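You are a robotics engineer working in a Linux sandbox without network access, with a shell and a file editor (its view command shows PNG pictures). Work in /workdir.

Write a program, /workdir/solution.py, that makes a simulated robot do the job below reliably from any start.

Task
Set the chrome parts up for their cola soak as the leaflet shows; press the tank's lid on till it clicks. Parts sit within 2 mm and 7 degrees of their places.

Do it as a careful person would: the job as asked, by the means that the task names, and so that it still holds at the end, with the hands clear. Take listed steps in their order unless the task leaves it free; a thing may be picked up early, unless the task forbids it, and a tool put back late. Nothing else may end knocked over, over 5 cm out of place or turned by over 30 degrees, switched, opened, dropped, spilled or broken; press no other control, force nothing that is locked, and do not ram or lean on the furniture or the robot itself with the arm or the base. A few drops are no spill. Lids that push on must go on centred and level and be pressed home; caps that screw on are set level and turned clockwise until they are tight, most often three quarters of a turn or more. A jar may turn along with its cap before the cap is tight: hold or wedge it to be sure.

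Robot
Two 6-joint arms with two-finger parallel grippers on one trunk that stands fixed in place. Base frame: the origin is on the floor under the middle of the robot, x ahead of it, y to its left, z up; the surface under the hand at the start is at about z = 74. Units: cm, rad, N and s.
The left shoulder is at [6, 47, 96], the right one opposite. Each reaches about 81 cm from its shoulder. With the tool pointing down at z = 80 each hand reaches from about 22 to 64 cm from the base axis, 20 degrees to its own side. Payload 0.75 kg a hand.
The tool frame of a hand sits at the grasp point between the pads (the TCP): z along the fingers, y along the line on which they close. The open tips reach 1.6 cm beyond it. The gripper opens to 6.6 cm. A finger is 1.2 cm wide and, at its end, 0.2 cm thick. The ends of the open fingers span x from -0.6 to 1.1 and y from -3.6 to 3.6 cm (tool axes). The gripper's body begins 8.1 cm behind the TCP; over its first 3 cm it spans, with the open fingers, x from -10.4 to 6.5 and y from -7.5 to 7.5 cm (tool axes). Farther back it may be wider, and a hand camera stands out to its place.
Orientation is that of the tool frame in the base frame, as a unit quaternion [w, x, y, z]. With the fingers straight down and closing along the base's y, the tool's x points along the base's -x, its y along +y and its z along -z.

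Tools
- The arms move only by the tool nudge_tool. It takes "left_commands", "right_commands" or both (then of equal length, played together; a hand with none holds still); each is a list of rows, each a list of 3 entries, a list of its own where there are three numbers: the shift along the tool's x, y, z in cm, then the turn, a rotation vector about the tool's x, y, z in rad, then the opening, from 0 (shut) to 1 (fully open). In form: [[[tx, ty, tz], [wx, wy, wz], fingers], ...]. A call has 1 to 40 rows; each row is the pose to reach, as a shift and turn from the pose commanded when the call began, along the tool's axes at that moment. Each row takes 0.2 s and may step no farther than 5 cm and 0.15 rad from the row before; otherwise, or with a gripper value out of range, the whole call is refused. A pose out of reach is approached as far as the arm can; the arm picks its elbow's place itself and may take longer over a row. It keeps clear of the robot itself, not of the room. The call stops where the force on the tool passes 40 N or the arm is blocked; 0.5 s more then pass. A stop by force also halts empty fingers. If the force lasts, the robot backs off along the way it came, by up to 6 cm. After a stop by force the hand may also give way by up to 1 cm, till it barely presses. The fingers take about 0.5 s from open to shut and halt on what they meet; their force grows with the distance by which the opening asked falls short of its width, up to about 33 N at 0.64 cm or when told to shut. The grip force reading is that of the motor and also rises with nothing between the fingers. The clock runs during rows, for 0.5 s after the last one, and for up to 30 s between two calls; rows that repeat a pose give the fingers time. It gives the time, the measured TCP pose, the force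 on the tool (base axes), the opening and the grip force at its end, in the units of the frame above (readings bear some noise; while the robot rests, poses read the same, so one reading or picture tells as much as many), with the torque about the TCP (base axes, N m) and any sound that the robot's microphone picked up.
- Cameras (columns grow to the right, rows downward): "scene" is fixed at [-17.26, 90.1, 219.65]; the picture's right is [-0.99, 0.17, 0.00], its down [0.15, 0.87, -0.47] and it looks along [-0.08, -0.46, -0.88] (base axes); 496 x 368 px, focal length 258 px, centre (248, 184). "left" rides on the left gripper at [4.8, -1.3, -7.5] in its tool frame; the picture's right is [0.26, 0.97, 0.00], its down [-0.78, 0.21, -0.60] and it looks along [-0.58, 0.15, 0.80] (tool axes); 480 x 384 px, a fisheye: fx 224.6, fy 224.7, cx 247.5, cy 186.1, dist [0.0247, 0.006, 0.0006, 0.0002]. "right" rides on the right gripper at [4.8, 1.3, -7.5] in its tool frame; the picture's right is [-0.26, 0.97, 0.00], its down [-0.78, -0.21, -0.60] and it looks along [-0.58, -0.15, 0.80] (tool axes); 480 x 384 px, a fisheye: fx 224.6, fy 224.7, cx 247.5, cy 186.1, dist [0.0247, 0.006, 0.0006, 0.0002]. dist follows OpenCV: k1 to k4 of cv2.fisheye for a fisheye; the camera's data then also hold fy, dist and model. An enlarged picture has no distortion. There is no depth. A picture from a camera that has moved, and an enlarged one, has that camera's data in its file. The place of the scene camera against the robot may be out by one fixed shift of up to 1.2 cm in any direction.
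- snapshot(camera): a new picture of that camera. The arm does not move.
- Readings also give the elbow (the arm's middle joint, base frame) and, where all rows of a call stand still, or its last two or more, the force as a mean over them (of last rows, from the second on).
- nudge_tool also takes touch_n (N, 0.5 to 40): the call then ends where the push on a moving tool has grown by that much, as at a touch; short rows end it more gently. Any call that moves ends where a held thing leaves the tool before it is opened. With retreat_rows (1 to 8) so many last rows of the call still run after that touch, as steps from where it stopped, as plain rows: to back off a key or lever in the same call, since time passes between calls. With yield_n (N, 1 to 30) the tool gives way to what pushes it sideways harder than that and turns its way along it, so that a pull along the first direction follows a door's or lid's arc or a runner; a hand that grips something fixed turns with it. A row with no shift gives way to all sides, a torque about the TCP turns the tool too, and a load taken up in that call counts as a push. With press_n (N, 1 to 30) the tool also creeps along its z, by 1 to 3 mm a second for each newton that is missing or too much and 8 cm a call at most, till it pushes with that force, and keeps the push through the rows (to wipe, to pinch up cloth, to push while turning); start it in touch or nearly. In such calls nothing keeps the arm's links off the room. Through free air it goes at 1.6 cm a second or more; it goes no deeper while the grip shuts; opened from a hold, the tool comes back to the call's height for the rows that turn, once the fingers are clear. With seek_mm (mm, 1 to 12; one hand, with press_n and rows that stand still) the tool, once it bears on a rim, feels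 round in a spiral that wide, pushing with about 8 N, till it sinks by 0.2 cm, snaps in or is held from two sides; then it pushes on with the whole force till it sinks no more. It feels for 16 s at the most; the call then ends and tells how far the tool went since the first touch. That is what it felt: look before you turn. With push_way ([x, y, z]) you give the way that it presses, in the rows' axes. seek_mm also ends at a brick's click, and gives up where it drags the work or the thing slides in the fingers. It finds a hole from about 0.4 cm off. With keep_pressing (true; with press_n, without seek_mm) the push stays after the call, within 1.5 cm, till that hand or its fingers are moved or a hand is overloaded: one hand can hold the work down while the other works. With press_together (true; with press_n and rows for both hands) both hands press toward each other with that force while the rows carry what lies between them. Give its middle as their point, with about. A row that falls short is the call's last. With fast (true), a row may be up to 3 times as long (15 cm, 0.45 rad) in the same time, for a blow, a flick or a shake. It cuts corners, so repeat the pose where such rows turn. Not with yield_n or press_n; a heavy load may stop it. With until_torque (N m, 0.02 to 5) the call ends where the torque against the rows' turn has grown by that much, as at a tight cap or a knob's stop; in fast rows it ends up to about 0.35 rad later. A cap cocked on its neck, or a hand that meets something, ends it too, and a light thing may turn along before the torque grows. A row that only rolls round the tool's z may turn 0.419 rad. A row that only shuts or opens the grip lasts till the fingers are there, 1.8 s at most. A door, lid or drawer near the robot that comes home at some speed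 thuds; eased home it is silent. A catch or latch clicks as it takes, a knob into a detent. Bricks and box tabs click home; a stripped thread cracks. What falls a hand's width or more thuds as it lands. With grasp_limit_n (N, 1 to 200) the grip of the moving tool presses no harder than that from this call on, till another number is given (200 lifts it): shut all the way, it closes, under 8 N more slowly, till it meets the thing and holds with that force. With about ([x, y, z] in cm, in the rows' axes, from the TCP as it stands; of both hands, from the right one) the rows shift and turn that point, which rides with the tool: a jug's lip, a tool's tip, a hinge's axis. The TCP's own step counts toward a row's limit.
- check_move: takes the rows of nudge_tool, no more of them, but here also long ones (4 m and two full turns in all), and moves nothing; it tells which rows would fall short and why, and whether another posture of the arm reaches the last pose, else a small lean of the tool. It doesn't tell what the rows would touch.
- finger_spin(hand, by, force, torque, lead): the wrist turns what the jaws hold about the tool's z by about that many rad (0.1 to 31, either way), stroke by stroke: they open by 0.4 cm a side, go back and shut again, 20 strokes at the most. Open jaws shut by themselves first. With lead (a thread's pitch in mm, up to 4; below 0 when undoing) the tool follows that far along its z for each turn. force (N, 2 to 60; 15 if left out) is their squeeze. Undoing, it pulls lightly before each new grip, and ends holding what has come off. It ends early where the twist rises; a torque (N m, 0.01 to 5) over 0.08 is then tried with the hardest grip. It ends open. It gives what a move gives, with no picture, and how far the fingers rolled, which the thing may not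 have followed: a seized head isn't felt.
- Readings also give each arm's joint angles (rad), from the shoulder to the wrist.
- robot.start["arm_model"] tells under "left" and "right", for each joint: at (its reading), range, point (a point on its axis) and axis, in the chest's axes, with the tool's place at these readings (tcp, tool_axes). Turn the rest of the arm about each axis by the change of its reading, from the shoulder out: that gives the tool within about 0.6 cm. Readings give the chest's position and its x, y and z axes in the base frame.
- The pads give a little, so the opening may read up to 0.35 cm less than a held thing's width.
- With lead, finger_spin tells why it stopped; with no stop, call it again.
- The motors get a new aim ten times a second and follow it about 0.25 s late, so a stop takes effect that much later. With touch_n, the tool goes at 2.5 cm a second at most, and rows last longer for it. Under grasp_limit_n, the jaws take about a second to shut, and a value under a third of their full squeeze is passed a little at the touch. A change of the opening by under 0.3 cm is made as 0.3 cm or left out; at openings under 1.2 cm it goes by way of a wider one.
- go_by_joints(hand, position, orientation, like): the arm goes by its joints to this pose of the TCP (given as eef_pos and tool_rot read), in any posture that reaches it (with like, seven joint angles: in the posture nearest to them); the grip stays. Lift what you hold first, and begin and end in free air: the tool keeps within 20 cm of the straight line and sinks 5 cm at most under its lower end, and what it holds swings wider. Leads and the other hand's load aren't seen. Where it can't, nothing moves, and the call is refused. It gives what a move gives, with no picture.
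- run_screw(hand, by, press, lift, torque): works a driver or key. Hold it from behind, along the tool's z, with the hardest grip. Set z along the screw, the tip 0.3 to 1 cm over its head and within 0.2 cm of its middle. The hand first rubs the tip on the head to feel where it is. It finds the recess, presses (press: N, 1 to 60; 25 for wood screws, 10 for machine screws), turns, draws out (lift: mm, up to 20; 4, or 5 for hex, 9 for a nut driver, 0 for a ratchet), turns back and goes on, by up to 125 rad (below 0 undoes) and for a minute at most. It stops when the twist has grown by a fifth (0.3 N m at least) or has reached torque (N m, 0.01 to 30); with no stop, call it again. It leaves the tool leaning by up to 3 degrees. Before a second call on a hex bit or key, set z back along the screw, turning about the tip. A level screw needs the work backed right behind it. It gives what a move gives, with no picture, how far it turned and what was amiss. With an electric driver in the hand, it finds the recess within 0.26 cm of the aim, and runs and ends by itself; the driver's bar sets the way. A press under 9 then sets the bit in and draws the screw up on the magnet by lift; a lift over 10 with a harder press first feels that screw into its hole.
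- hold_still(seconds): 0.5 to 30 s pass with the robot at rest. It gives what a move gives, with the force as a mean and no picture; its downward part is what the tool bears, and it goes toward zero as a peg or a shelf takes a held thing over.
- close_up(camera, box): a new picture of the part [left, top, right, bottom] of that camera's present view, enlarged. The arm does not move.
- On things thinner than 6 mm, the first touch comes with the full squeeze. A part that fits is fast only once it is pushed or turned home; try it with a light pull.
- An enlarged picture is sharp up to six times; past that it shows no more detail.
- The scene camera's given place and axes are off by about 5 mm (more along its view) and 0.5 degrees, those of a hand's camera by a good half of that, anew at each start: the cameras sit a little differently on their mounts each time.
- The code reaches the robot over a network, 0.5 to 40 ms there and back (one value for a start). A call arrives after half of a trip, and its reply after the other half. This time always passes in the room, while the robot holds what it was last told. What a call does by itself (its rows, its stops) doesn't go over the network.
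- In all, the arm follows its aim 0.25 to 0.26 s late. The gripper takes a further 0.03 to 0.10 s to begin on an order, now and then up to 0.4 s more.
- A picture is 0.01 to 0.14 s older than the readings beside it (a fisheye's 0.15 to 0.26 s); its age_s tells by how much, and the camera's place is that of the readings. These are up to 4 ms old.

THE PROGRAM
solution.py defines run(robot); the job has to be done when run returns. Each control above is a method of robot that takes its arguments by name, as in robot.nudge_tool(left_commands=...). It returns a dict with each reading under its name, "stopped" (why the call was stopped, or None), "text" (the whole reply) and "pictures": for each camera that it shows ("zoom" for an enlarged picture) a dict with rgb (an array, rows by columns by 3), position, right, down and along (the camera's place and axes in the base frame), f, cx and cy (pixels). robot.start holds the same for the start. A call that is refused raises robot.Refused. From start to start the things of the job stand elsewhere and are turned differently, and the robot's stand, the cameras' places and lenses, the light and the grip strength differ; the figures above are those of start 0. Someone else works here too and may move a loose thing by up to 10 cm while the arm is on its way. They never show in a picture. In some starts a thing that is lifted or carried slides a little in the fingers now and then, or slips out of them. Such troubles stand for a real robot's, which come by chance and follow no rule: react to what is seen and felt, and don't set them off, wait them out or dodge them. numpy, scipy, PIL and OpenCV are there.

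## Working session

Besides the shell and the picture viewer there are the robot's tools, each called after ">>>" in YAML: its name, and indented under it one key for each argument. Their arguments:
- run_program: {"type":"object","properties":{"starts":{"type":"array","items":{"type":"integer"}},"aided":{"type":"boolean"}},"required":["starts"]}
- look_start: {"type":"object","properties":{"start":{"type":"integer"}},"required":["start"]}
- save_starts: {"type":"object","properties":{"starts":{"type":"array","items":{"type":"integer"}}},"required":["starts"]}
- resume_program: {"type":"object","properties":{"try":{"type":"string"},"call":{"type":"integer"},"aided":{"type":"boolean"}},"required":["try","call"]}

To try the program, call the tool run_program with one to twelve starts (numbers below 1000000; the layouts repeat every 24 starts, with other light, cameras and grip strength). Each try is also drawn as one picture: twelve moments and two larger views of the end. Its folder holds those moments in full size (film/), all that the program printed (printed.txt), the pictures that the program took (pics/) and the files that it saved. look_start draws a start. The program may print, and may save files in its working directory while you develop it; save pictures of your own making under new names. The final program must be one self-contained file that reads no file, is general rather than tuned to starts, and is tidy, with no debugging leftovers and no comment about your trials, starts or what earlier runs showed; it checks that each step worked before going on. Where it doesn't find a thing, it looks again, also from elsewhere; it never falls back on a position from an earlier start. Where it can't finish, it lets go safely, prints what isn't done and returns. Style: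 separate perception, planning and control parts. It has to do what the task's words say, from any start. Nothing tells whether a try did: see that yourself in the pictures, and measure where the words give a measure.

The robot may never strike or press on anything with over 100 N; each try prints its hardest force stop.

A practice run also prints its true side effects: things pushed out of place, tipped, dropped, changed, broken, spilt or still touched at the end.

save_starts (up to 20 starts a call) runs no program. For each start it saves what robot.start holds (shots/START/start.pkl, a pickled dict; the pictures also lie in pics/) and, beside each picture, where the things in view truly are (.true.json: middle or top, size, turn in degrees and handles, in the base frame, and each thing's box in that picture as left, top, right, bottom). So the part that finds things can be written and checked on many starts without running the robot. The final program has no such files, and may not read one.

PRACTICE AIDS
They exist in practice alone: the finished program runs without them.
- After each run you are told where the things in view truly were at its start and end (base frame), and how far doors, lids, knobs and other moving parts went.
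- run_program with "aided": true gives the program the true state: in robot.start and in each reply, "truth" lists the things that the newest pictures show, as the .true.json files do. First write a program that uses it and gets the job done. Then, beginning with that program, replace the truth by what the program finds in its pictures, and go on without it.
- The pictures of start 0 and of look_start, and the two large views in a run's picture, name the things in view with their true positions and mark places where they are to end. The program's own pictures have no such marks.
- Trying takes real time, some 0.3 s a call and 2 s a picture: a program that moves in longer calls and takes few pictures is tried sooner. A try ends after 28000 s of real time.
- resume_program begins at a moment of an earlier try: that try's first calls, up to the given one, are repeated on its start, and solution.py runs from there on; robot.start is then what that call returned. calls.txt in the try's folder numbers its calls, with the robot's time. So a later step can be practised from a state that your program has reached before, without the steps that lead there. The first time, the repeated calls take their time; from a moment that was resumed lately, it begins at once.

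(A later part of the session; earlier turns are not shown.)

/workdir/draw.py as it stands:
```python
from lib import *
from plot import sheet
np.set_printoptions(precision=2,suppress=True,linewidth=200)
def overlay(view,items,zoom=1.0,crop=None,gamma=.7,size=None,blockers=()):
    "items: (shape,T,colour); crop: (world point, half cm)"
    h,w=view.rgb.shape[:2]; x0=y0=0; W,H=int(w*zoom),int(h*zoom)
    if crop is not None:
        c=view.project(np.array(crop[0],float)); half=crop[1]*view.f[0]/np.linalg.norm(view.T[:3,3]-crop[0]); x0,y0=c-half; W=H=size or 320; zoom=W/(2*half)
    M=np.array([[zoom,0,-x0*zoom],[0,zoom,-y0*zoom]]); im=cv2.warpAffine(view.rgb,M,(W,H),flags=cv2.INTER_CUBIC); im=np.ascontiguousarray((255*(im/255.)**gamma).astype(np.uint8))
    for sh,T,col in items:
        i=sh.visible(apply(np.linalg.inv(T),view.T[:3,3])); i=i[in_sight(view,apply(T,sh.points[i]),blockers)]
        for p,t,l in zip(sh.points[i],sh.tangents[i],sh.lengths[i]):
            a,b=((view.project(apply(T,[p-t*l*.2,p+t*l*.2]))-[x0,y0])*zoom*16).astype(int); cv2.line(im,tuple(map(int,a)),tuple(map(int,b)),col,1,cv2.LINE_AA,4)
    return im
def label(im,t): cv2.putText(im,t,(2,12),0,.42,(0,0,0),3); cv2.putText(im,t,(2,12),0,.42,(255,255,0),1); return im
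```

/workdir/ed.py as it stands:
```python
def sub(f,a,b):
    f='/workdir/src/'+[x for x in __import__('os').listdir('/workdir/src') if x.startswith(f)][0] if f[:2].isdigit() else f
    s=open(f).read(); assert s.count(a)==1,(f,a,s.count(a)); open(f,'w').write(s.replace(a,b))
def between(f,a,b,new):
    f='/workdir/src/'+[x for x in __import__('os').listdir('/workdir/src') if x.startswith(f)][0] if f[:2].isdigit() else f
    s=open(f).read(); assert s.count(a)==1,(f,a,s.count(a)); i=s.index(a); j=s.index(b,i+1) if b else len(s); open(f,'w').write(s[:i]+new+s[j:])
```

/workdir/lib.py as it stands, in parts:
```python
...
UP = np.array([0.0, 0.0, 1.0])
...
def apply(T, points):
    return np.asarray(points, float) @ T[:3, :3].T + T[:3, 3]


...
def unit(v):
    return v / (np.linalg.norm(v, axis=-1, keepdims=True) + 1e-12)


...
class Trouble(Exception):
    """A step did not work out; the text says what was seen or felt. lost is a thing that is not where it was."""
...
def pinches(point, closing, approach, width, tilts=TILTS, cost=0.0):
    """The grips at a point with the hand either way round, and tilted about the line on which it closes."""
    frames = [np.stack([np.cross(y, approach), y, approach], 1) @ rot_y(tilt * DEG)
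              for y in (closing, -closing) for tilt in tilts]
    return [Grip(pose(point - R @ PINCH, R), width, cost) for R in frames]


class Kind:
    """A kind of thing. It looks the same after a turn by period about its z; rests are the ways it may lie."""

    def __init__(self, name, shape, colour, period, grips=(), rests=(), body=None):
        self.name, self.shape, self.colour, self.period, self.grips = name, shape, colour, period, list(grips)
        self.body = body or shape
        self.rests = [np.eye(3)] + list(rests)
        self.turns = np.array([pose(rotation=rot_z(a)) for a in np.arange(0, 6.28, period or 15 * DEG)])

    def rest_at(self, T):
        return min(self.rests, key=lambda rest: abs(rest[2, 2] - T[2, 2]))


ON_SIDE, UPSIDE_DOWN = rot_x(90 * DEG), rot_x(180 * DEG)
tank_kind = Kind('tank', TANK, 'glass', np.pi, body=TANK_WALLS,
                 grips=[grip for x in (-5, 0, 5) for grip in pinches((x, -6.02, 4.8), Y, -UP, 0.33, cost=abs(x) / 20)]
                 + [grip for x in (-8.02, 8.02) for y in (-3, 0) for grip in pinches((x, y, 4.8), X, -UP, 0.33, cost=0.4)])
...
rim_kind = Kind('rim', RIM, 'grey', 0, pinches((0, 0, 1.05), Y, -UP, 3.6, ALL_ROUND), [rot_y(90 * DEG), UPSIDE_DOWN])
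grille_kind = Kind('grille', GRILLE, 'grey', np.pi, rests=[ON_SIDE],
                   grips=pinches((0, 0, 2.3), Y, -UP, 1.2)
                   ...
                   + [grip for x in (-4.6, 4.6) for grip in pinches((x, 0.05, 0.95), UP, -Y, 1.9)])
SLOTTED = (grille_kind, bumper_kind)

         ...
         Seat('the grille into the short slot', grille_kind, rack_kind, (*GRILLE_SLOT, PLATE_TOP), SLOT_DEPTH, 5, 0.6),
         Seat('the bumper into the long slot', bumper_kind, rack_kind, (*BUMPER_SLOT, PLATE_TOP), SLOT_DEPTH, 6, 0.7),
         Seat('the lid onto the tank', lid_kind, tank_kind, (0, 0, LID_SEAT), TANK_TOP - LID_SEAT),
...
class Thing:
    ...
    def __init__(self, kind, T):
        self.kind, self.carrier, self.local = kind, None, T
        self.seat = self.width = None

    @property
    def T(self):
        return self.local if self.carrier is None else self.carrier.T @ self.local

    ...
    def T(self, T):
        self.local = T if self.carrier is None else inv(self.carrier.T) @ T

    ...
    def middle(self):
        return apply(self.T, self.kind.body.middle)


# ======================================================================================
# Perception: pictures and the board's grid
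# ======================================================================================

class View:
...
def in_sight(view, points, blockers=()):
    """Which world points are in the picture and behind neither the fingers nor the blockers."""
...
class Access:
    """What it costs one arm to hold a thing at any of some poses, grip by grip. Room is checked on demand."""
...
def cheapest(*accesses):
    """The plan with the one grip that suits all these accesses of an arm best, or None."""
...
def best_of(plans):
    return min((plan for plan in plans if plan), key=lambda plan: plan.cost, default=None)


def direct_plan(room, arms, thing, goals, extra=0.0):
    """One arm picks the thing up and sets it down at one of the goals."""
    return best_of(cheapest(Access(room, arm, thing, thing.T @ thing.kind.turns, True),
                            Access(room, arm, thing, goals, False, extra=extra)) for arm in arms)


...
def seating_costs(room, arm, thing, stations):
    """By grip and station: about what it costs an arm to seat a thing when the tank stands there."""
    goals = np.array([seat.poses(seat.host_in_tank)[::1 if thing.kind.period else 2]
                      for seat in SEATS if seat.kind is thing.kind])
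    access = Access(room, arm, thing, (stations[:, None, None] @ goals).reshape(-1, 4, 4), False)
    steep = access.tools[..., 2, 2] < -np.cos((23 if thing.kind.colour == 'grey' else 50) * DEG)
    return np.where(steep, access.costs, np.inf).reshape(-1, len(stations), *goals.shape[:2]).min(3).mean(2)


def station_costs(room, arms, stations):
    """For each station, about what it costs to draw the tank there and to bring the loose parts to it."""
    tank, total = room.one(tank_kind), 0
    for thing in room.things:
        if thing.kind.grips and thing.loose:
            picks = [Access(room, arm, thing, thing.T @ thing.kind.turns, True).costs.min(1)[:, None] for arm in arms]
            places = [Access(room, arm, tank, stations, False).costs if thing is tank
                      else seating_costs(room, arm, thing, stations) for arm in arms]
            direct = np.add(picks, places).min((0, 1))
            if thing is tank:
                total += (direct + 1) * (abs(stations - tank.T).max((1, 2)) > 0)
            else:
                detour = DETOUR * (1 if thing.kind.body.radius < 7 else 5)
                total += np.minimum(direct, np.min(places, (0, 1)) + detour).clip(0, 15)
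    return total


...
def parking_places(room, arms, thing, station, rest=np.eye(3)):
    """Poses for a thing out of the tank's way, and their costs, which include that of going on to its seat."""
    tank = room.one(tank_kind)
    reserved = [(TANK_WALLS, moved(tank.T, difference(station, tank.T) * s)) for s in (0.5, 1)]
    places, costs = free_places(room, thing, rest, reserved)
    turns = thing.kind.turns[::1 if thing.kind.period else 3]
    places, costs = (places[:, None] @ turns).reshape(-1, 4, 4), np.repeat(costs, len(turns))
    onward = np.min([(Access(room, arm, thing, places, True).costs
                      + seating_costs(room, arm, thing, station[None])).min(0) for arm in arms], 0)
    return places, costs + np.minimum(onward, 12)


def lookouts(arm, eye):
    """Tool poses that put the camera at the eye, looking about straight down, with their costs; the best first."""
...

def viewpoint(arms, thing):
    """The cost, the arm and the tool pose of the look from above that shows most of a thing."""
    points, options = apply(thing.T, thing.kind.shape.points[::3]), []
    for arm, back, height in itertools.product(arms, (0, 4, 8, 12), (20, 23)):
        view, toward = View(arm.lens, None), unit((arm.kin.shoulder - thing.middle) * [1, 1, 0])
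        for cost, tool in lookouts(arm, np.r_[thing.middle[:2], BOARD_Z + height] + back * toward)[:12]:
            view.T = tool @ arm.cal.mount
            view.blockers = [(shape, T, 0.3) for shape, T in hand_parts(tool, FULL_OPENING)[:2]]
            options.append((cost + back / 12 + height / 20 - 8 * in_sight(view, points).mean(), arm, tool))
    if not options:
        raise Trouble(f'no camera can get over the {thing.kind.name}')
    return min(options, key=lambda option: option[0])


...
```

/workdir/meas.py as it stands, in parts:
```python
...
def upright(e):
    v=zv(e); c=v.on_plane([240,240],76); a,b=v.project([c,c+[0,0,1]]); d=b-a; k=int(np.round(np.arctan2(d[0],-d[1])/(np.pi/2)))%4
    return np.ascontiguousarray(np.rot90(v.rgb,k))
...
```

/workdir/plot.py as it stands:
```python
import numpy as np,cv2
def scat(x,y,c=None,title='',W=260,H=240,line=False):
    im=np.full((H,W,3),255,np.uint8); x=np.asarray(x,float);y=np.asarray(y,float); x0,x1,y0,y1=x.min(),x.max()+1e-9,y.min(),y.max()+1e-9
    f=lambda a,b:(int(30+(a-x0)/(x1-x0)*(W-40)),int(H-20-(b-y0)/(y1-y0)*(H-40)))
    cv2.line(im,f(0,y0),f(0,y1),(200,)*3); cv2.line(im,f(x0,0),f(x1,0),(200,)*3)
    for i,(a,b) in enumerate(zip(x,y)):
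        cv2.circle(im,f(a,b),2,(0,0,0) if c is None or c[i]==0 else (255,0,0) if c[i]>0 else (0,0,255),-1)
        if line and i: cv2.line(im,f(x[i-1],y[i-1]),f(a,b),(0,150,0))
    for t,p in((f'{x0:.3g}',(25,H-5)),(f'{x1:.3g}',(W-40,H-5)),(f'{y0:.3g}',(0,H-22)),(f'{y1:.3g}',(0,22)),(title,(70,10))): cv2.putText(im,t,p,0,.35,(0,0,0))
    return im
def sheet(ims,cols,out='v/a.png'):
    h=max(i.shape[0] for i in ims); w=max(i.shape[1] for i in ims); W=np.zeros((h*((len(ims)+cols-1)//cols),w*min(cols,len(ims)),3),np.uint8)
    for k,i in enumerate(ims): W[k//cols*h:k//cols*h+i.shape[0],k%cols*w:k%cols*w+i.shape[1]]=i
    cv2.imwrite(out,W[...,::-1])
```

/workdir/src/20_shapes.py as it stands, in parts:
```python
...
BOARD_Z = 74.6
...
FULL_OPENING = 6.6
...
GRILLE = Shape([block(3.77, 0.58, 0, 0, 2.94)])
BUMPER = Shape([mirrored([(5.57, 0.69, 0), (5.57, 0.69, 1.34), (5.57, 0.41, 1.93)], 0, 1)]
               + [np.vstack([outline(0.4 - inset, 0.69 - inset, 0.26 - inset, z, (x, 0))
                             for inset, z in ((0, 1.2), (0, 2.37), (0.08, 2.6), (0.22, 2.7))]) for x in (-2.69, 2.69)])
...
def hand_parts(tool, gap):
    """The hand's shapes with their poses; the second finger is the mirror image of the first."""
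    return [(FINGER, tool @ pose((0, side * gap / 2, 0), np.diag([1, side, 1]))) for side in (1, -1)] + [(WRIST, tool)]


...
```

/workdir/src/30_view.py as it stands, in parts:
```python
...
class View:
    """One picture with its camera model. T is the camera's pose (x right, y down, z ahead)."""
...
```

```bash
cd /workdir && cat dev.py t_a.py q8.py p1.py lg.sh sel.sh ins.sh build.py; ls; ls runs | tail -20
```

```text
# ---- dev instrumentation
import pickle,time
np.set_printoptions(precision=2,suppress=True,linewidth=200)
LOG=open('log.txt','w'); REC=[]; CROPS=[]
_print=print
def log(*a): _print(f'[{len(REC)}]',*a,file=LOG,flush=True)
def fmt(d): return '(%.1f %.1f %.1f mm; %.1f %.1f %.1f deg)'%tuple(np.asarray(d)*np.r_[10,10,10,57.3,57.3,57.3])
class Rec:
    def __init__(s,r): s.r=r; s.start=r.start; s.Refused=r.Refused; s.truth=r.start.get('truth')
    def __getattr__(s,n):
        def f(**k):
            try: rep=getattr(s.r,n)(**k)
            except s.r.Refused as e: log('REFUSED',n,str(e)[:200]); REC.append((n,k,None)); raise
            REC.append((n,k,{a:(b if a!='pictures' else {c:{x:y for x,y in p.items() if x!='rgb'} for c,p in b.items()}) for a,b in rep.items()}))
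            if rep.get('truth'): s.truth=rep['truth']
            if rep.get('stopped'): log('STOP',n,rep['stopped'])
            for l in rep['text'].split('\n'):
                if any(w in l for w in('sound','heard','click','thud','short')): log('TEXT',l[:200])
            return rep
        return f
def overlay_(view,sh,T,blockers,text,size=300):
    uv=view.project(apply(T,sh.corners)); c=(uv.max(0)+uv.min(0))/2; half=min(np.ptp(uv,axis=0).max()*.6+4,260); z=size/(2*half); o=c-half
    im=cv2.warpAffine(view.rgb,np.array([[z,0,-o[0]*z],[0,z,-o[1]*z]]),(size,size),flags=cv2.INTER_LINEAR); im=np.ascontiguousarray((255*(im/255.)**.7).astype(np.uint8))
    i=sh.visible(apply(inv(T),view.T[:3,3])); i=i[in_sight(view,apply(T,sh.points[i]),blockers)]
    for p in (view.project(apply(T,sh.points[i]))-o)*z: cv2.circle(im,(int(p[0]+.5),int(p[1]+.5)),0,(255,0,255),-1)
    cv2.putText(im,text,(2,12),0,.42,(0,0,0),3); cv2.putText(im,text,(2,12),0,.42,(255,255,0),1); return im
_fit=fit_shape; _efit=Eyes.fit; CUR=[None]
def fit_shape(shape,guess,views,spread,blockers=(),starts=4):
    f=_fit(shape,guess,views,spread,blockers,starts)
    if CUR[0]:
        t=f'{CUR[0]} q{f.quality:.2f}'; log('fit',t,'seen %.0f'%f.seen,fmt(difference(f.T,guess))); CROPS.append(overlay_(views[0],shape,f.T,blockers,f'{len(REC)} {t}'))
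    return f
def efit(self,arm,view,thing,*a,**k):
    CUR[0]=thing.kind.name+(' held' if isinstance(thing.carrier,Arm) else '')
    try: return _efit(self,arm,view,thing,*a,**k)
    finally: CUR[0]=None
Eyes.fit=efit
_anchor=anchor
def anchor(cal,shot,origin):
    b=cal.camera(shot.q); ok=_anchor(cal,shot,origin)
    if tuple(origin)!=(0,0): log('anchor',ok,fmt(difference(cal.camera(shot.q),b)))
    return ok
def traced(cls,n,show=lambda *a:''):
    g=getattr(cls,n)
    def f(self,*a,**k):
        log(n,*[getattr(getattr(x,'kind',0),'name',None) or getattr(x,'side',None) or ('%s %s %.1f tilt %.0f'%(x.arm.side,x.thing.kind.name,x.cost,180-tilt_of(x.poses[0]@x.grip.T)/DEG) if isinstance(x,Plan) else '') for x in a]); r=g(self,*a,**k); t=show(self,a,r)
        if t: log(' ->',n,t)
        return r
    setattr(cls,n,f)
for n in('pick','move','put_away','hand_over','drag','insert','close_lid','release'): traced(Hands,n)
for n in('take_stock','bring_tank','check_load','make_room'): traced(Job,n)
_settle=Arm.settle
def settle(self,T,*a):
    n=len(REC); r=_settle(self,T,*a); log('settle',len(REC)-n,'%.2f'%r,fmt(difference(self.T,T))); return r
Arm.settle=settle
def finish(robot):
    pickle.dump(dict(rec=REC,start=robot.start),open('rec.pkl','wb'))
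    for k in range(0,len(CROPS),24):
        c=CROPS[k:k+24]; c=c+[0*c[0]]*(-len(c)%6); cv2.imwrite(f'fits{k//24}.jpg',np.vstack([np.hstack(c[i:i+6]) for i in range(0,len(c),6)])[...,::-1])
_sink=Arm.sink
def sink(self,T,*a,**k):
    self.trace=T; r=_sink(self,T,*a,**k); self.trace=None; log('sunk %.2f'%(self.T[2,3]-T[2,3]),' | '.join(TR)); TR.clear(); return r
Arm.sink=sink; Arm.trace=None; TR=[]
_step=Arm.step
def step(self,goal,way,push=None):
    r=_step(self,goal,way,push)
    if self.trace is None and push: log('pushed',fmt(difference(self.T,self.cal.tool(goal))),'z %.2f'%self.T[2,3],self.force)
    if self.trace is not None: TR.append('%.1f %.1f %.1f'%tuple(10*difference(self.T,self.trace)[:3])+(' p%.1f F%.0f'%(push,self.force[2]) if push else ''))
    return r
Arm.step=step
import io,base64,zlib
def _named(): return {('SEATS',i):s for i,s in enumerate(SEATS)}|{'STAND_SEAT':STAND_SEAT}|{k:v for k,v in globals().items() if isinstance(v,(Kind,Shape)) or (isinstance(v,type) and v.__module__==Kind.__module__)}
def checkpoint(state,robot):
    ids={id(v):k for k,v in _named().items()}; ids[id(robot)]='robot'
    class P(pickle.Pickler):
        def persistent_id(s,o): return ids.get(id(o))
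    b=io.BytesIO(); P(b).dump((len(REC),{k:v for k,v in robot.start.items()},state)); open(f'ck{len(REC)}.pkl','wb').write(b.getvalue()); log('CHECKPOINT')
def restore(robot):
    names=_named()|{'robot':robot}
    class U(pickle.Unpickler):
        def persistent_load(s,k): return names[k]
    n,start,state=U(io.BytesIO(zlib.decompress(base64.b64decode(CK)))).load(); robot.start=start; REC.extend([('',{},None)]*n)
    S={s.name:s for s in SEATS+[STAND_SEAT]}
    for a in state.arms: a.__dict__.setdefault('heard','')
    for t in state.room.things: t.seat=t.seat and S[t.seat.name]
    if getattr(state,'held',0): state.held=(*state.held[:2],S[state.held[2].name])
    return state
_ph=Hands.press_home
def press_home(self,arm,lid):
    arm.trace=self.room.one(tank_kind).T@pose((0,0,LID_SEAT))@inv(lid.local); arm.trace=pose(arm.T[:3,3]-lid.T[:3,3]+apply(self.room.one(tank_kind).T,(0,0,LID_SEAT)))
    try: return _ph(self,arm,lid)
    finally: arm.trace=None; log('pressed',' | '.join(TR)); TR.clear()
Hands.press_home=press_home
FITS=[]
_fit2=fit_shape
def fit_shape(shape,guess,views,spread,blockers=(),starts=4):
    f=_fit2(shape,guess,views,spread,blockers,starts)
    if CUR[0]:
        nm={id(v):k for k,v in globals().items() if isinstance(v,Shape)}; v=views[0]
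        FITS.append(dict(n=len(REC),name=CUR[0],guess=guess,spread=spread,T=f.T,q=f.quality,cam=v.T,zoom=v.dist is None,blockers=[(nm[id(s)],T,m) for s,T,m in list(blockers)+v.blockers]))
    return f
_finish=finish
def finish(robot):
    pickle.dump(FITS,open('fits.pkl','wb')); _finish(robot)
_ns=Job.next_step
def next_step(self):
    if getattr(self,'held',None): h,self.held=self.held,None; _sh(self,*h)
    else: _ns(self)
    log('STATE',' '.join('%s(%.2f %.2f %.2f %.0f/%.0f)'%(t.kind.name[-3:],*t.local[:3,3],yaw_of(t.local)/DEG,tilt_of(t.local)/DEG) for t in self.room.things if t.seat or self.station is None)); checkpoint(self,self.eyes.robot)
Job.next_step=next_step
_sh=Job.seat_held
def seat_held(self,*h):
    self.held=h; checkpoint(self,self.eyes.robot); self.held=None; _sh(self,*h)
Job.seat_held=seat_held
_ts=Job.take_stock
def take_stock(self):
    checkpoint(self,self.eyes.robot); _ts(self); log('STOCK',' '.join('%s(%.1f %.1f %.1f %.0f/%.0f)'%(t.kind.name[-3:],*t.middle,yaw_of(t.T)/DEG,tilt_of(t.T)/DEG) for t in self.room.things))
Job.take_stock=take_stock
def run(robot):
    robot=Rec(robot)
    try: (restore(robot) if CK else Job(robot)).run()
    finally: finish(robot)
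from q2 import *
def spokes(view,T):
    angles=np.arange(80)*2*np.pi/80
    centre=apply(T,RIM.middle); R=T[:3,:3]*np.sign(T[2,2])
    P=centre+np.array([np.stack([r*np.cos(angles),r*np.sin(angles),np.full(80,.85)],1) for r in(.75,.95,1.15,1.35)])@R.T
    light=sample(edge_features(view),view.project(P))[...,0].mean(0)
    power=abs(np.fft.rfft(light)/80)**2
    return power[[5,10,15]].sum()/(power[3:20].sum()+1e-4), np.sqrt(power[[5,10,15]].sum())
for run in sorted(glob.glob('runs/026*')):
    run=run[5:]
    if not glob.glob(f'runs/{run}/fits.pkl'): continue
    print(run,' '.join('%d:%.2f/%.2f'%(c['n'],*spokes(c['views'][0],c['T'])) for c in fit_cases(run,'rim')))
from off import *
import sys
P=lambda p:'%s%.1f'%(p.arm.side[0],p.cost)+('(handover %s %s)'%(p.offer.arm.side[0],p.poses[0][:3,3].round()) if p.offer else '')
class FH:
    def __init__(s,out): s.out=out
    def move(s,p): s.out.append('>%s %s(%.0f,%.0f)'%(p.thing.kind.name[:3],P(p),*p.poses[1][:2,3])); p.thing.T=p.poses[1]; p.thing.seat=None; p.thing.ride(None)
    def drag(s,tank,st): s.out.append('st(%.0f,%.0f,%.0f) |'%(*st[:2,3],yaw_of(st)/DEG+90)); tank.T=st
    def pick(s,p): s.out.append('%s %s'%(p.thing.kind.name[:3],P(p))); s.last=p
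def fake_job(s,room=None):
    job=Job.__new__(Job); job.room=room or true_room(s); job.arms=fake_arms(s); job.out=[]; job.hands=FH(job.out); job.station=None; job.stuck=[]; job.sure=job.load_checked=True
    tank=job.room.one(tank_kind)
    if tank.T[0,1]<0: tank.T=tank.T@pose(rotation=rot_z(np.pi))
    def sh(arm,t,seat): t.ride(job.room.one(seat.host_kind)); t.local=seat.local; t.seat=seat
    job.seat_held=sh; return job
def sim(s,job=None):
    job=job or fake_job(s); t0=time.time()
    try:
        for _ in range(25):
            if not job.open_seats(): break
            job.next_step()
        else: job.out.append('LOOP')
    except Trouble as e: job.out.append('TROUBLE '+str(e))
    print(s,*job.out,'%.0fs'%(time.time()-t0),flush=True)
if __name__=='__main__':
    for s in map(int,sys.argv[1:]) if sys.argv[1:] else range(24): sim(s)
#!/bin/sh
# short log: lg.sh RUN
grep -v -e anchor -e CHECK -e '\] fit' -e '\] settle' -e pushed -e '\] sunk' -e release -e STATE runs/$1/log.txt | cut -c1-${2:-170}
#!/bin/sh
awk -v a=$2 -v b=$3 '{n=substr($1,2)+0} n>=a&&n<=b' runs/$1/log.txt | grep -v -e CHECK -e 'anchor True' | cut -c1-${4:-200}
#!/bin/sh
# sink results per insertion
for r in "$@"; do echo -n "$r: "; awk '/\] (insert|close_lid) /{printf " | %s",substr($4,1,3); f=1} /\] (release|put_away)/{if(f&&$2=="put_away")printf " FAIL"; f=0} /\] sunk/{if(f)printf " %s",$3} /STOP/{printf " STOP"}END{print ""}' $r/log.txt; done
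import glob,sys,zlib,base64
parts=sorted(glob.glob('/workdir/src/*.py'))
lib=''.join(open(p).read() for p in parts)
open('/workdir/lib.py','w').write(lib)
ck=[f for f in sys.argv[1:] if f.endswith('.pkl')]; dev=[f for f in sys.argv[1:] if f.endswith('.py')]
tail='\nCK=%r\n'%(base64.b64encode(zlib.compress(open(ck[0],'rb').read())) if ck else None) if dev else ''
open('/workdir/solution.py','w').write(lib+''.join('\n\n'+open(f).read() for f in dev)+tail)
base_dev.py
build.py
c1.py
c2.py
c3.py
c4.py
c5.py
c6.py
c7.py
cal.pkl
d1.py
d2.py
d3.py
dev.py
dev_ctl.py
dev_meas.py
dev_survey.py
draw.py
e1.py
ed.py
f1.py
f2.py
f3.py
fr.py
fr2.py
fx.py
g1.py
g2.py
ins.sh
kin0.py
layouts.py
lg.sh
lib.py
log.txt
meas.py
mont.py
off.py
p1.py
p2.py
pics
plot.py
q1.py
q2.py
q3.py
q4.py
q5.py
q6.py
q7.py
q8.py
replay.py
runs
sel.sh
shots
smoke.py
solution.py
src
src_bak1
src_bak2
st.py
start0
sv.py
t1.py
t2.py
t3.py
t4.py
t5.py
t6.py
t7.py
t8.py
t_a.py
t_b.py
tune.py
v
vis0.py
016_start0
017_start0
018_start0
019_start0
020_start0
021_start0
022_start0
023_start0
024_start0
025_start1
025_start5
025_start9
026_start12
026_start2
026_start22
026_start3
026_start4
026_start6
026_start7
026_start8
```

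```bash
cd /workdir && ls runs/026_start12 runs/026_start12/film | head -60; cat ed.py off.py; cat runs/026_start12/printed.txt
```

```text
runs/026_start12:
calls.txt
ck0.pkl
ck1001.pkl
ck1045.pkl
ck157.pkl
ck168.pkl
ck201.pkl
ck211.pkl
ck251.pkl
ck261.pkl
ck298.pkl
ck309.pkl
ck344.pkl
ck354.pkl
ck487.pkl
ck533.pkl
ck543.pkl
ck66.pkl
ck672.pkl
ck718.pkl
ck732.pkl
ck739.pkl
ck789.pkl
ck802.pkl
ck868.pkl
ck879.pkl
ck890.pkl
ck987.pkl
film
film.png
fits.pkl
fits0.jpg
fits1.jpg
fits2.jpg
fits3.jpg
fits4.jpg
fits5.jpg
fits6.jpg
fits7.jpg
fits8.jpg
fits9.jpg
log.txt
pics
printed.txt
rec.pkl
solution.py

runs/026_start12/film:
00_0s.png
01_43s.png
02_100s.png
03_145s.png
04_207s.png
05_291s.png
06_361s.png
07_494s.png
08_681s.png
09_847s.png
10_992s.png
def sub(f,a,b):
    f='/workdir/src/'+[x for x in __import__('os').listdir('/workdir/src') if x.startswith(f)][0] if f[:2].isdigit() else f
    s=open(f).read(); assert s.count(a)==1,(f,a,s.count(a)); open(f,'w').write(s.replace(a,b))
def between(f,a,b,new):
    f='/workdir/src/'+[x for x in __import__('os').listdir('/workdir/src') if x.startswith(f)][0] if f[:2].isdigit() else f
    s=open(f).read(); assert s.count(a)==1,(f,a,s.count(a)); i=s.index(a); j=s.index(b,i+1) if b else len(s); open(f,'w').write(s[:i]+new+s[j:])
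from draw import *
from layouts import things
import pickle,time
KINDS={k.name.split()[-1]:k for k in (tank_kind,rack_kind,lid_kind,stand_kind,funnel_kind,rim_kind,grille_kind,bumper_kind)}
class FakeArm:
    def __init__(s,st,side):
        s.side=side; s.kin=Kinematics(st['arm_model'][side],np.array([0,0,96.])); s.cal=Calibration(s.kin,side); s.gap=6.6; s.lens=st['pictures'][side]; s.sign=1 if side=='left' else -1; s.q=np.array(st[side+'_joint angles'])[JOINTS]
    @property
    def T(s): return s.cal.tool(s.q)
def true_room(s,tr=None,off=(0,0)):
    tr=tr or things(s); b=[t for t in things(s) if t['name'].endswith('tank')][0]
    B=Board.__new__(Board); B.near=37.8+off[0]; B.left=b['centre'][1]+36+off[1]; B.right=B.left-72
    room=Room(); room.board=B
    for t in tr:
        k=KINDS.get(t['name'].split()[-1])
        if not k: continue
        R=rot_z(t['yaw']*DEG)
        if t['tilt']>40: R=R@(rot_y(63*DEG) if k is funnel_kind else ON_SIDE)
        T=shifted(resting(k.body,R),[t['centre'][0]+off[0],t['centre'][1]+off[1],0])
        room.things.append(Thing(k,raised(T,t['foot_top_z'][0]) if t['tilt']<1 else B.rested(k.body,raised(T,74.6))))
    return room
def fake_arms(s):
    st=pickle.load(open(f'shots/{s}/start.pkl','rb')); return [FakeArm(st,x) for x in('left','right')]
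def map_room(room,title='',S=5):
    im=np.full((55*S,95*S,3),255,np.uint8); px=lambda P:np.c_[(48-P[:,1])*S,(76-P[:,0])*S].astype(np.int32); B=room.board
    cv2.polylines(im,[px(np.array([[B.near,B.left],[76,B.left],[76,B.right],[B.near,B.right]]))],True,(0,160,0))
    for t in room.things:
        col={'rack':(230,180,0),'lid':(0,0,255),'funnel':(255,0,0),'tank':(0,150,150),'rim':(0,0,0),'grille':(200,0,200),'bumper':(120,70,0)}.get(t.kind.name,(200,160,100))
        cv2.polylines(im,[cv2.convexHull(px(apply(t.T,t.kind.body.corners)))],True,col,1 if tilt_of(t.T)<.6 else 2)
    return label(im,title)
if __name__=='__main__': sheet([map_room(true_room(s),str(s),4) for s in range(24)],5)
Trouble: the bumper does not go into its place
Trouble: the bumper does not go into its place
Trouble: the left arm was stopped on its way: stopped in row 16 (left hand): the held thing left the tool; the commanded pose is now the measured one
```

View /workdir/start0/pics/000_scene.png

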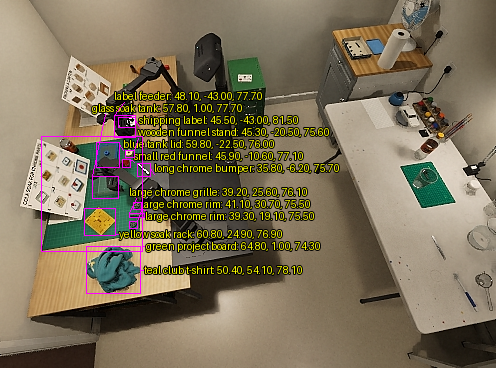

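```bash
cd /workdir && ./ins.sh runs/025* runs/026*; grep -n "close_lid" runs/026_start12/log.txt runs/026_start22/log.txt runs/026_start2/log.txt runs/026_start4/log.txt runs/026_start8/log.txt; ./sel.sh 026_start22 $(grep close_lid runs/026_start22/log.txt | head -1 | tr -d '[]' | cut -d' ' -f1) 2000 220 | head -60
```

```text
runs/025_start1:  | rac 0.27 | rim 0.35 | rim 0.39 | gri 0.36 | bum 0.12 | rac 0.32 | lid 1.13 1.13 1.10 1.15 1.12 0.99 | fun 0.32
runs/025_start5:  | rac STOP FAIL | rac 0.31 | rim 0.34 | rim 0.41 | gri 0.29 | bum STOP FAIL | bum 0.95 0.90 0.89 0.33 0.45 | rac 0.32 | rac 0.28 | rac 0.33 | rac 0.29 | rac 0.29
runs/025_start9:  | rac 0.35 | rim 0.33 | rim 0.44 | gri 0.19 | bum 0.14 | rac 0.24 | rac 0.20 | rac 0.21 | lid 0.97 0.43 | fun 0.38
runs/026_start12:  | rac 0.02 | rim 0.09 | rim 0.04 | gri 0.04 | bum -0.09 0.66 0.79 0.18 0.67 0.74 0.75 FAIL | bum 0.06 0.23 0.87 0.81 0.84 0.89 1.05 FAIL | bum STOP FAIL | bum 0.44 0.17 -0.05 | lid 0.80 0.69 0.81 0.80 0.80 0.13 | fun 0.05
runs/026_start2:  | rac 0.05 | rim 0.05 | rim 0.07 | gri 0.32 0.29 0.28 0.59 0.61 0.55 0.59 FAIL | gri 0.22 | bum -0.21 | rac 0.01 | lid 0.45 0.49 0.56 0.40 FAIL | lid 0.77 0.79 0.44 0.48 0.79 0.15 | fun 0.06
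runs/026_start22:  | rac 0.02 | rim 0.07 | rim 0.13 | gri 0.04 | bum -0.03 | rac -0.03 | rac -0.03 | lid 0.68 0.71 0.69 0.71 0.75 0.20 | fun 0.02
runs/026_start3: 
runs/026_start4:  STOP | rac 0.01 | rim 0.06 | rim 0.10 | gri 0.04 | bum 0.11 | rac 0.06 | rac 0.04
runs/026_start6:  | rac -0.02 | rim 0.02 | rim 0.11 | gri 0.13 STOP
runs/026_start7:  | rac -0.04 | rim 0.06 | rim 0.06 | gri 0.03
runs/026_start8:  | rac -0.03 | rim 0.07 | rim 0.07 | gri -0.05 | bum 0.11 | rac 0.10 | rac 0.08 | lid 0.85 0.87 0.83 0.17 | fun 0.04
runs/026_start12/log.txt:490:[890] close_lid right lid lid
runs/026_start22/log.txt:258:[468] close_lid right lid lid
runs/026_start2/log.txt:355:[671] close_lid right lid lid
runs/026_start2/log.txt:433:[834] close_lid right lid lid
runs/026_start8/log.txt:301:[566] close_lid right lid lid
[468] close_lid right lid lid
[473] anchor False (0.0 0.0 0.0 mm; 0.0 0.0 0.0 deg)
[473] fit lid held q0.56 seen 58 (-0.4 -0.1 0.2 mm; 0.0 -0.1 0.2 deg)
[473] fit lid held q0.56 seen 58 (-0.4 -0.1 0.2 mm; 0.1 -0.1 0.2 deg)
[473] fit rack q0.24 seen 87 (-1.7 -1.1 -0.5 mm; -0.1 -0.0 -0.1 deg)
[475] settle 2 0.17 (-0.7 -0.9 -2.4 mm; -0.4 1.1 0.0 deg)
[478] settle 2 0.09 (0.7 0.2 0.8 mm; 0.5 -0.0 -0.3 deg)
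[480] anchor False (0.0 0.0 0.0 mm; 0.0 0.0 0.0 deg)
[480] fit lid held q0.56 seen 58 (-0.1 0.1 0.1 mm; -0.0 0.0 -0.0 deg)
[480] fit lid held q0.55 seen 58 (-0.1 0.0 0.0 mm; -0.0 0.0 -0.0 deg)
[480] fit rack q0.22 seen 78 (0.1 0.2 -0.3 mm; -0.1 0.0 -0.1 deg)
[484] settle 4 0.11 (-0.9 -0.4 -0.5 mm; 0.1 0.3 0.3 deg)
[492] sunk 0.68 0.6 -0.1 16.1 | 0.3 0.5 14.5 p2.6 F1 | 0.2 -0.1 11.3 p0.6 F1 | -0.6 -0.3 9.1 | 0.8 0.6 8.6 | 0.4 0.4 6.9 p2.6 F-0 | 0.3 0.3 6.9 p0.6 F2 | 0.7 0.7 6.8 p3.2 F6
[493] pushed (2.0 -0.6 0.4 mm; 0.2 -0.1 -0.2 deg) z 83.76 [-0.9 -2.5  1.7]
[494] pushed (3.1 -1.6 0.9 mm; 0.2 0.1 -0.4 deg) z 83.76 [-1.9 -3.   8.6]
[495] pushed (4.0 -2.3 0.6 mm; 0.1 -0.1 -0.5 deg) z 83.77 [-2.7 -4.6  4.4]
[496] pushed (4.0 -2.3 0.5 mm; 0.2 -0.1 -0.4 deg) z 83.77 [-3.2 -4.7  5. ]
[499] sunk 0.71 0.6 0.3 6.9 | 0.6 0.4 7.1 p2.6 F3 | 0.7 0.3 7.1 p5.2 F5
[501] anchor False (0.0 0.0 0.0 mm; 0.0 0.0 0.0 deg)
[501] fit lid held q0.58 seen 59 (-0.0 0.1 -0.0 mm; 0.4 -0.2 0.5 deg)
[501] fit lid held q0.58 seen 59 (-0.0 0.1 -0.0 mm; 0.4 -0.2 0.5 deg)
[501] fit rack q0.22 seen 69 (0.1 -0.0 -0.3 mm; -0.0 0.0 0.2 deg)
[505] settle 4 0.17 (-0.6 -1.4 -1.8 mm; -0.5 0.3 -0.1 deg)
[507] anchor False (0.0 0.0 0.0 mm; 0.0 0.0 0.0 deg)
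[507] fit lid held q0.56 seen 59 (0.0 0.2 -0.2 mm; 0.4 -0.3 0.2 deg)
[507] fit lid held q0.56 seen 59 (0.0 0.2 -0.2 mm; 0.4 -0.3 0.2 deg)
[507] fit rack q0.19 seen 84 (-0.0 -0.1 -0.2 mm; 0.0 0.0 0.1 deg)
[511] settle 4 0.08 (0.2 0.6 -1.1 mm; 0.4 -0.4 -0.0 deg)
[519] sunk 0.69 0.3 0.3 13.0 | 0.4 0.4 11.7 | 0.4 0.4 10.3 | 0.7 0.8 8.8 | 0.1 -0.2 7.0 | 0.1 -0.1 7.0 | 0.5 0.2 7.0 p2.6 F4 | 0.6 0.3 6.9 p5.2 F8
[520] pushed (-0.8 1.1 0.6 mm; 0.3 0.3 -0.1 deg) z 83.77 [-2.9 -2.2  3.9]
[521] pushed (-2.5 2.1 0.9 mm; 0.2 0.1 0.0 deg) z 83.76 [-3.  -2.2  6.2]
[522] pushed (-2.9 2.9 0.4 mm; 0.3 0.1 -0.1 deg) z 83.77 [-1.1 -0.4  4.6]
[523] pushed (-3.1 2.9 0.5 mm; 0.3 0.2 0.0 deg) z 83.76 [-3.8 -2.9  3. ]
[525] sunk 0.71 -0.1 0.7 7.3 | 0.1 0.8 7.1 p2.6 F5
[527] anchor False (0.0 0.0 0.0 mm; 0.0 0.0 0.0 deg)
[527] fit lid held q0.56 seen 60 (0.0 0.1 0.1 mm; 0.1 -0.2 0.6 deg)
[527] fit lid held q0.55 seen 60 (0.1 0.1 0.1 mm; 0.1 -0.2 0.6 deg)
[527] fit rack q0.17 seen 78 (0.2 -0.0 -0.2 mm; 0.0 0.1 0.1 deg)
[531] settle 4 0.16 (-0.9 1.0 -1.7 mm; -0.1 -0.7 -0.1 deg)
[533] anchor False (0.0 0.0 0.0 mm; 0.0 0.0 0.0 deg)
[533] fit lid held q0.56 seen 59 (-0.2 -0.2 -0.0 mm; -0.7 0.0 0.1 deg)
[533] fit lid held q0.56 seen 59 (-0.2 -0.2 -0.0 mm; -0.7 0.0 0.1 deg)
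[533] fit rack q0.20 seen 88 (-0.3 -0.2 -0.1 mm; -0.0 -0.0 0.1 deg)
[537] settle 4 0.10 (-0.5 0.8 0.1 mm; -0.4 -0.1 -0.2 deg)
[543] sunk 0.75 0.5 0.6 16.5 | -0.9 -2.5 10.3 p2.6 F-0 | 0.1 -1.2 7.5 p0.6 F0 | 0.5 -0.5 7.5 | 0.9 -0.2 7.5 p2.6 F4 | 0.9 -0.3 7.5 p5.2 F6
[544] pushed (0.3 -0.9 -0.8 mm; -0.1 0.2 0.0 deg) z 83.62 [-2.  -3.3  3.8]
[545] pushed (-0.5 -1.8 0.0 mm; -0.4 0.4 -0.3 deg) z 83.57 [-3.4 -4.4  4.6]
[546] pushed (-0.4 -2.3 -1.3 mm; -0.1 0.9 -0.8 deg) z 83.38 [-5.8 -8.8  3.9]
[547] pushed (-0.5 -2.2 0.4 mm; -0.4 0.7 -0.9 deg) z 83.38 [-5.4 -7.5  6.5]
[551] sunk 0.20 -0.3 -0.2 2.5 | -0.4 -0.1 2.5 | -0.4 -0.0 2.2 p2.6 F4 | -0.3 0.0 2.0 p5.2 F6
[553] anchor False (0.0 0.0 0.0 mm; 0.0 0.0 0.0 deg)
[553] fit lid held q0.56 seen 58 (0.1 0.0 0.2 mm; 0.3 0.0 1.0 deg)
[553] fit lid held q0.56 seen 58 (0.1 0.0 0.2 mm; 0.3 0.0 1.0 deg)
[553] fit rack q0.20 seen 72 (0.4 -0.1 -0.2 mm; -0.0 0.0 0.0 deg)
[557] TEXT heard: snap
[557] pressed -0.5 0.1 1.7 p6.0 F6 | -0.6 0.0 1.3 p10.0 F9 | -0.4 0.1 0.4 p14.0 F12 | -0.5 0.3 -0.6 p18.0 F17
[557] release right lid tank
[565] fit rack q0.27 seen 80 (1.0 1.7 0.6 mm; 0.3 -0.2 0.1 deg)
[565] fit lid q0.61 seen 91 (-0.3 -0.5 1.2 mm; 0.1 -0.6 0.3 deg)
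[565] STATE ack(0.07 -0.02 0.52 0/0) lid(0.04 -0.03 5.52 0/1) rim(-4.71 -0.03 0.42 -15/0) rim(4.71 -0.02 0.42 15/0) lle(0.02 3.60 0.40 179/0) per(0.03 -3.60 0.41 -0/0)
```

```bash
cd /workdir && n=$(grep "insert.*grille" runs/026_start2/log.txt | head -1 | tr -d '[]' | cut -d' ' -f1); ./sel.sh 026_start2 $((n-12)) $((n+62)) 200 | grep -v settle | head -50; cat fx.py
```

```text
[308] fit rim q0.83 seen 24 (0.2 -0.4 0.1 mm; 0.0 0.0 0.0 deg)
[308] STATE ack(0.02 -0.02 0.59 0/0) rim(4.74 0.01 0.41 0/0) rim(-4.72 0.00 0.41 -15/0)
[308] pick left grille 0.5 tilt 13
[314] fit grille q0.66 seen 26 (0.1 -0.4 0.0 mm; -0.0 0.1 -0.2 deg)
[320] insert left grille grille 
[327] fit grille held q0.70 seen 15 (0.6 0.8 -1.6 mm; 0.1 0.0 0.4 deg)
[327] fit grille held q0.75 seen 14 (0.8 -0.8 -4.2 mm; -2.7 -0.8 0.6 deg)
[328] fit rack q0.67 seen 101 (-0.4 -0.1 0.4 mm; -0.1 -0.1 0.1 deg)
[336] fit grille held q0.72 seen 16 (0.0 0.4 -0.2 mm; 0.6 0.1 0.1 deg)
[336] fit grille held q0.78 seen 15 (-0.0 0.8 -0.6 mm; 1.5 0.1 0.0 deg)
[336] fit rack q0.63 seen 90 (0.1 -0.1 0.5 mm; -0.2 0.1 -0.0 deg)
[346] sunk 0.32 -0.3 1.0 7.5 | 0.8 -0.8 5.4 | 0.6 -0.6 3.9 | 0.5 -0.5 3.5 | -0.2 0.0 3.3 p2.6 F4 | -0.2 0.1 3.2 p5.2 F6
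[349] fit grille held q0.65 seen 12 (0.1 0.1 -0.3 mm; 0.4 0.0 -0.0 deg)
[349] fit grille held q0.71 seen 10 (0.0 0.2 -0.6 mm; 1.5 0.2 -0.1 deg)
[349] fit rack q0.62 seen 88 (-0.6 -0.2 0.4 mm; -0.1 0.1 -0.0 deg)
[353] fit grille held q0.76 seen 15 (-0.1 0.1 -0.0 mm; 0.2 0.1 -0.0 deg)
[353] fit grille held q0.77 seen 14 (-0.1 0.3 0.1 mm; 0.8 0.1 -0.0 deg)
[353] fit rack q0.65 seen 91 (-0.2 -0.5 0.5 mm; -0.2 0.1 -0.1 deg)
[362] sunk 0.29 0.7 -0.1 9.2 | -1.4 1.7 4.9 | -1.1 1.4 3.1 | 0.1 0.4 3.0 | 0.0 -0.0 2.9 p2.6 F6
[365] fit grille held q0.69 seen 11 (-0.1 0.4 -0.1 mm; 0.5 0.1 0.2 deg)
[365] fit grille held q0.73 seen 11 (-0.1 0.8 -0.2 mm; 1.6 0.2 0.1 deg)
[365] fit rack q0.64 seen 87 (-0.7 -0.1 0.4 mm; -0.2 0.1 0.4 deg)
[369] fit grille held q0.75 seen 15 (-0.3 0.2 0.1 mm; 0.4 0.5 -0.0 deg)
[369] fit grille held q0.76 seen 15 (-0.4 0.5 0.0 mm; 1.3 0.7 -0.1 deg)
[369] fit rack q0.66 seen 91 (-0.2 0.1 0.5 mm; -0.2 0.1 0.1 deg)
[378] sunk 0.28 -0.3 1.0 6.9 | -0.6 1.6 3.4 | 0.0 0.4 3.1 | 0.1 0.1 3.1 p2.6 F4 | -0.1 0.3 2.8 p5.2 F6
[381] fit grille held q0.72 seen 11 (-0.1 0.2 -0.2 mm; 0.3 0.1 0.0 deg)
[381] fit grille held q0.74 seen 11 (-0.1 0.4 -0.3 mm; 0.9 0.2 -0.0 deg)
[381] fit rack q0.63 seen 88 (0.3 -0.0 0.5 mm; -0.2 0.1 0.3 deg)
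# fx.py RUN pattern [a b]: crops of the fits whose log line matches
import sys,re,cv2,numpy as np
from plot import sheet
d='runs/'+sys.argv[1]; L=[l for l in open(d+'/log.txt') if re.match(r'\[\d+\] fit ',l)]; a,b=map(int,sys.argv[3:5]) if sys.argv[3:] else (0,1e9); ims=[]; last=None
for k,l in enumerate(L):
    n=int(l[1:l.index(']')])
    if re.search(sys.argv[2],l) and a<=n<=b and l[:20]!=last:
        last=l[:20]; im=cv2.imread(f'{d}/fits{k//24}.jpg')[...,::-1]; i,j=divmod(k%24,6); ims.append(im[i*300:i*300+300,j*300:j*300+300])
print(len(ims)); sheet(ims[:24],6)
```

```bash
cd /workdir && rm -rf src_bak3 && cp -r src src_bak3 && cat > e2.py <<'EOF'
from ed import *
# ---- kinds
sub('25','''    """A kind of thing. It looks the same after a turn by period about its z; rests are the ways it may lie."""

    def __init__(self, name, shape, colour, period, grips=(), rests=(), body=None):
        self.name, self.shape, self.colour, self.period, self.grips = name, shape, colour, period, list(grips)
        self.body = body or shape
''','''    """A kind of thing. It looks the same after a turn by period about its z; rests are the ways it may lie.

    It is put into its place by one of the seating grips; the rough ones only serve to move it or set it upright."""

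    def __init__(self, name, shape, colour, period, seating=(), rests=(), body=None, rough=()):
        self.name, self.shape, self.colour, self.period = name, shape, colour, period
        self.seating, self.grips = list(seating), list(seating) + list(rough)
        self.body = body or shape
''')
sub('25','''                 grips=[grip for x in (-5, 0, 5)''','''                 rough=[grip for x in (-5, 0, 5)''')
between('25','grille_kind = Kind','SLOTTED =','''grille_kind = Kind('grille', GRILLE, 'grey', np.pi, pinches((0, 0, 2.3), Y, -UP, 1.2), [ON_SIDE],
                   rough=[grip for x in (-2.8, 2.8) for grip in pinches((x, 0.1, 1.5), UP, -Y, 3.0)])
bumper_kind = Kind('bumper', BUMPER, 'grey', np.pi, pinches((0, 0, 2.42), X, -UP, 6.2, (-12, -6, 0, 6, 12), -2), [ON_SIDE],
                   rough=[grip for x in (-2.7, 2.7) for grip in pinches((x, 0, 1.95), Y, -UP, 1.4)]
                   + [grip for x in (-4.6, 4.6) for grip in pinches((x, 0.05, 0.95), UP, -Y, 1.9)])
''')
sub('25',"SLOT_DEPTH, 6, 0.7),","SLOT_DEPTH),")
sub('25','''        self.seat = self.width = None
''','''        self.seat = self.width = self.gripped = None
        self.detours = 0
''')
sub('25','''        return apply(self.T, self.kind.body.middle)
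''','''        return apply(self.T, self.kind.body.middle)

    def height_over(self, T):
        """How far the thing's highest corner is over where it would be at T."""
        corners = self.kind.body.corners
        return (apply(self.T, corners) - apply(T, corners))[:, 2].max()
''')
# ---- plan
sub('65','''def direct_plan(room, arms, thing, goals, extra=0.0):
    """One arm picks the thing up and sets it down at one of the goals."""
    return best_of(cheapest(Access(room, arm, thing, thing.T @ thing.kind.turns, True),
                            Access(room, arm, thing, goals, False, extra=extra)) for arm in arms)
''','''def direct_plan(room, arms, thing, goals, extra=0.0, grips=None):
    """One arm picks the thing up and sets it down at one of the goals."""
    return best_of(cheapest(Access(room, arm, thing, thing.T @ thing.kind.turns, True, grips),
                            Access(room, arm, thing, goals, False, grips, extra)) for arm in arms)
''')
sub('65','''    """By grip and station: about''','''    """By seating grip and station: about''')
sub('65','''goals).reshape(-1, 4, 4), False)
''','''goals).reshape(-1, 4, 4), False, thing.kind.seating)
''')
sub('65','''            picks = [Access(room, arm, thing, thing.T @ thing.kind.turns, True).costs.min(1)[:, None] for arm in arms]
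''','''            picks = [Access(room, arm, thing, thing.T @ thing.kind.turns, True, thing.kind.seating).costs.min(1)[:, None]
                     for arm in arms]
''')
sub('65','''Access(room, arm, thing, places, True).costs
''','''Access(room, arm, thing, places, True, thing.kind.seating).costs
''')
between('65','def viewpoint',None,'''def viewpoint(arms, thing, along=0.0):
    """The cost, the arm and the tool pose of the look that shows most of a thing, from over a spot along it."""
    points, options = apply(thing.T, thing.kind.shape.points[::3]), []
    over = thing.middle + along * thing.T[:3, 0]
    for arm, back, height in itertools.product(arms, (0, 4, 8, 12), (20, 23)):
        view, toward = View(arm.lens, None), unit((arm.kin.shoulder - over) * [1, 1, 0])
        for cost, tool in lookouts(arm, np.r_[over[:2], BOARD_Z + height] + back * toward)[:12]:
            view.T = tool @ arm.cal.mount
            view.blockers = [(shape, T, 0.3) for shape, T in hand_parts(tool, FULL_OPENING)[:2]]
            options.append((cost + back / 12 + height / 20 - 8 * in_sight(view, points).mean(), arm, tool))
    if not options:
        raise Trouble(f'no camera can get over the {thing.kind.name}')
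    return min(options, key=lambda option: option[0])
''')
EOF
python3 e2.py; cat src/30_view.py | sed -n 1,75p; grep -n "def strain" -A14 src/50_kin.py
```

```text
# ======================================================================================
# Perception: pictures and the board's grid
# ======================================================================================

class View:
    """One picture with its camera model. T is the camera's pose (x right, y down, z ahead)."""

    def __init__(self, picture, T):
        self.rgb = picture['rgb']
        self.T = T
        self.f = np.array([picture['f'], picture.get('fy', picture['f'])], float)
        self.centre = np.array([picture['cx'], picture['cy']], float) - 0.5
        self.dist = np.array(picture['dist']) if picture.get('model') == 'fisheye' else None
        self.blockers = []
        self.heed = np.ones(self.rgb.shape[:2], np.float32)
        self.features = None

    def _stretch(self, angle):
        k, a = self.dist, angle * angle
        return 1 + a * (k[0] + a * (k[1] + a * (k[2] + a * k[3])))

    def pixels(self, d):
        """Pixels of points given in the camera's frame."""
        if self.dist is None:
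            return self.centre + self.f * d[..., :2] / np.maximum(d[..., 2:], 1e-3)
        radius = np.hypot(d[..., 0], d[..., 1]) + 1e-12
        angle = np.arctan2(radius, d[..., 2])
        return self.centre + self.f * d[..., :2] * (angle * self._stretch(angle) / radius)[..., None]

    def project(self, points):
        return self.pixels(apply(inv(self.T), points))

    def rays(self, uv):
        """Unit rays through pixels, in the camera's frame."""
        m = (np.asarray(uv, float) - self.centre) / self.f
        if self.dist is None:
            return unit(np.concatenate([m, np.ones_like(m[..., :1])], -1))
        radius = np.linalg.norm(m, axis=-1) + 1e-12
        angle = radius
        for _ in range(6):
            angle = radius / self._stretch(angle)
        return np.concatenate([m * (np.sin(angle) / radius)[..., None], np.cos(angle)[..., None]], -1)

    def on_plane(self, uv, z):
        d = self.rays(uv) @ self.T[:3, :3].T
        return self.T[:3, 3] + d * ((z - self.T[2, 3]) / np.minimum(d[..., 2], -1e-3))[..., None]


def grid_strokes(view):
    """Points on thin bright lines over green: their rays, the planes through the lines, their strength."""
    image = view.rgb.astype(np.float32)
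    soft = cv2.GaussianBlur(image, (0, 0), 2)
    green = (soft[..., 1] > 1.25 * soft[..., 0] + 3) & (soft[..., 1] > 1.05 * soft[..., 2]) & (soft[..., 1] > 18)
    green = cv2.erode(green.astype(np.uint8), np.ones((7, 7), np.uint8)) > 0
    light = cv2.GaussianBlur(np.log(image.sum(2) + 20), (0, 0), 1)
    green &= light - cv2.erode(light, np.ones((11, 11), np.uint8)) < 0.5  # sharp edges have a halo like a line
    gy, gx = np.gradient(light)
    (gxy, gxx), gyy = np.gradient(gx), np.gradient(gy, axis=0)
    a, b = (cv2.GaussianBlur(g, (0, 0), 1.3) for g in ((gxx - gyy) / 2, gxy))
    angle = 0.5 * np.arctan2(-b, -a)
    nx, ny = np.cos(angle), np.sin(angle)
    bend = gxx * nx * nx + 2 * gxy * nx * ny + gyy * ny * ny
    t = -(gx * nx + gy * ny) / np.minimum(bend, -1e-6)
    keep = green & (bend < -0.006) & (np.hypot(a, b) > 0.0025) & (abs(t * nx) < 0.55) & (abs(t * ny) < 0.55)
    row, col = np.nonzero(keep)
    uv = np.stack([col + (t * nx)[keep], row + (t * ny)[keep]], 1)
    rays = view.rays(uv)
    planes = unit(np.cross(rays, view.rays(uv + np.stack([-ny[keep], nx[keep]], 1))))
    steep = rays @ view.T[2, :3] < -0.4
    return rays[steep], planes[steep], -bend[keep][steep]


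def fit_grid(view, origin, rough):
58:def strain(q):
59-    """How near postures are to the ends of the arm's reach and to its singular poses; inf beyond them."""
60-    _, lift, elbow, twist, bend, roll = np.moveaxis(q, -1, 0)
61-    allowed = (lift < 1.15) & (abs(elbow - 1.7) < 1.15) & (abs(twist) < 2.2) & (abs(bend - 1.2) < 0.9) & (abs(roll) < 2.9)
62-    excess = [(1.02 - elbow) / 0.26, abs(twist) / 1.5, (0.8 - bend) / 0.5, (bend - 1.85) / 0.25, (abs(roll) - 2.6) / 0.3]
63-    return np.where(allowed, (np.maximum(excess, 0) ** 2).sum(0), np.inf)
64-
65-
66-def camera_mount(side):
67-    """The hand camera's nominal pose in the tool frame."""
68-    s = 1 if side == 'left' else -1
69-    axes = np.array([[0.26 * s, 0.97, 0], [-0.78, 0.21 * s, -0.60], [-0.58, 0.15 * s, 0.80]]).T
70-    return pose((4.8, -1.3 * s, -7.5), Rotation.from_matrix(axes).as_matrix())
71-
72-
```

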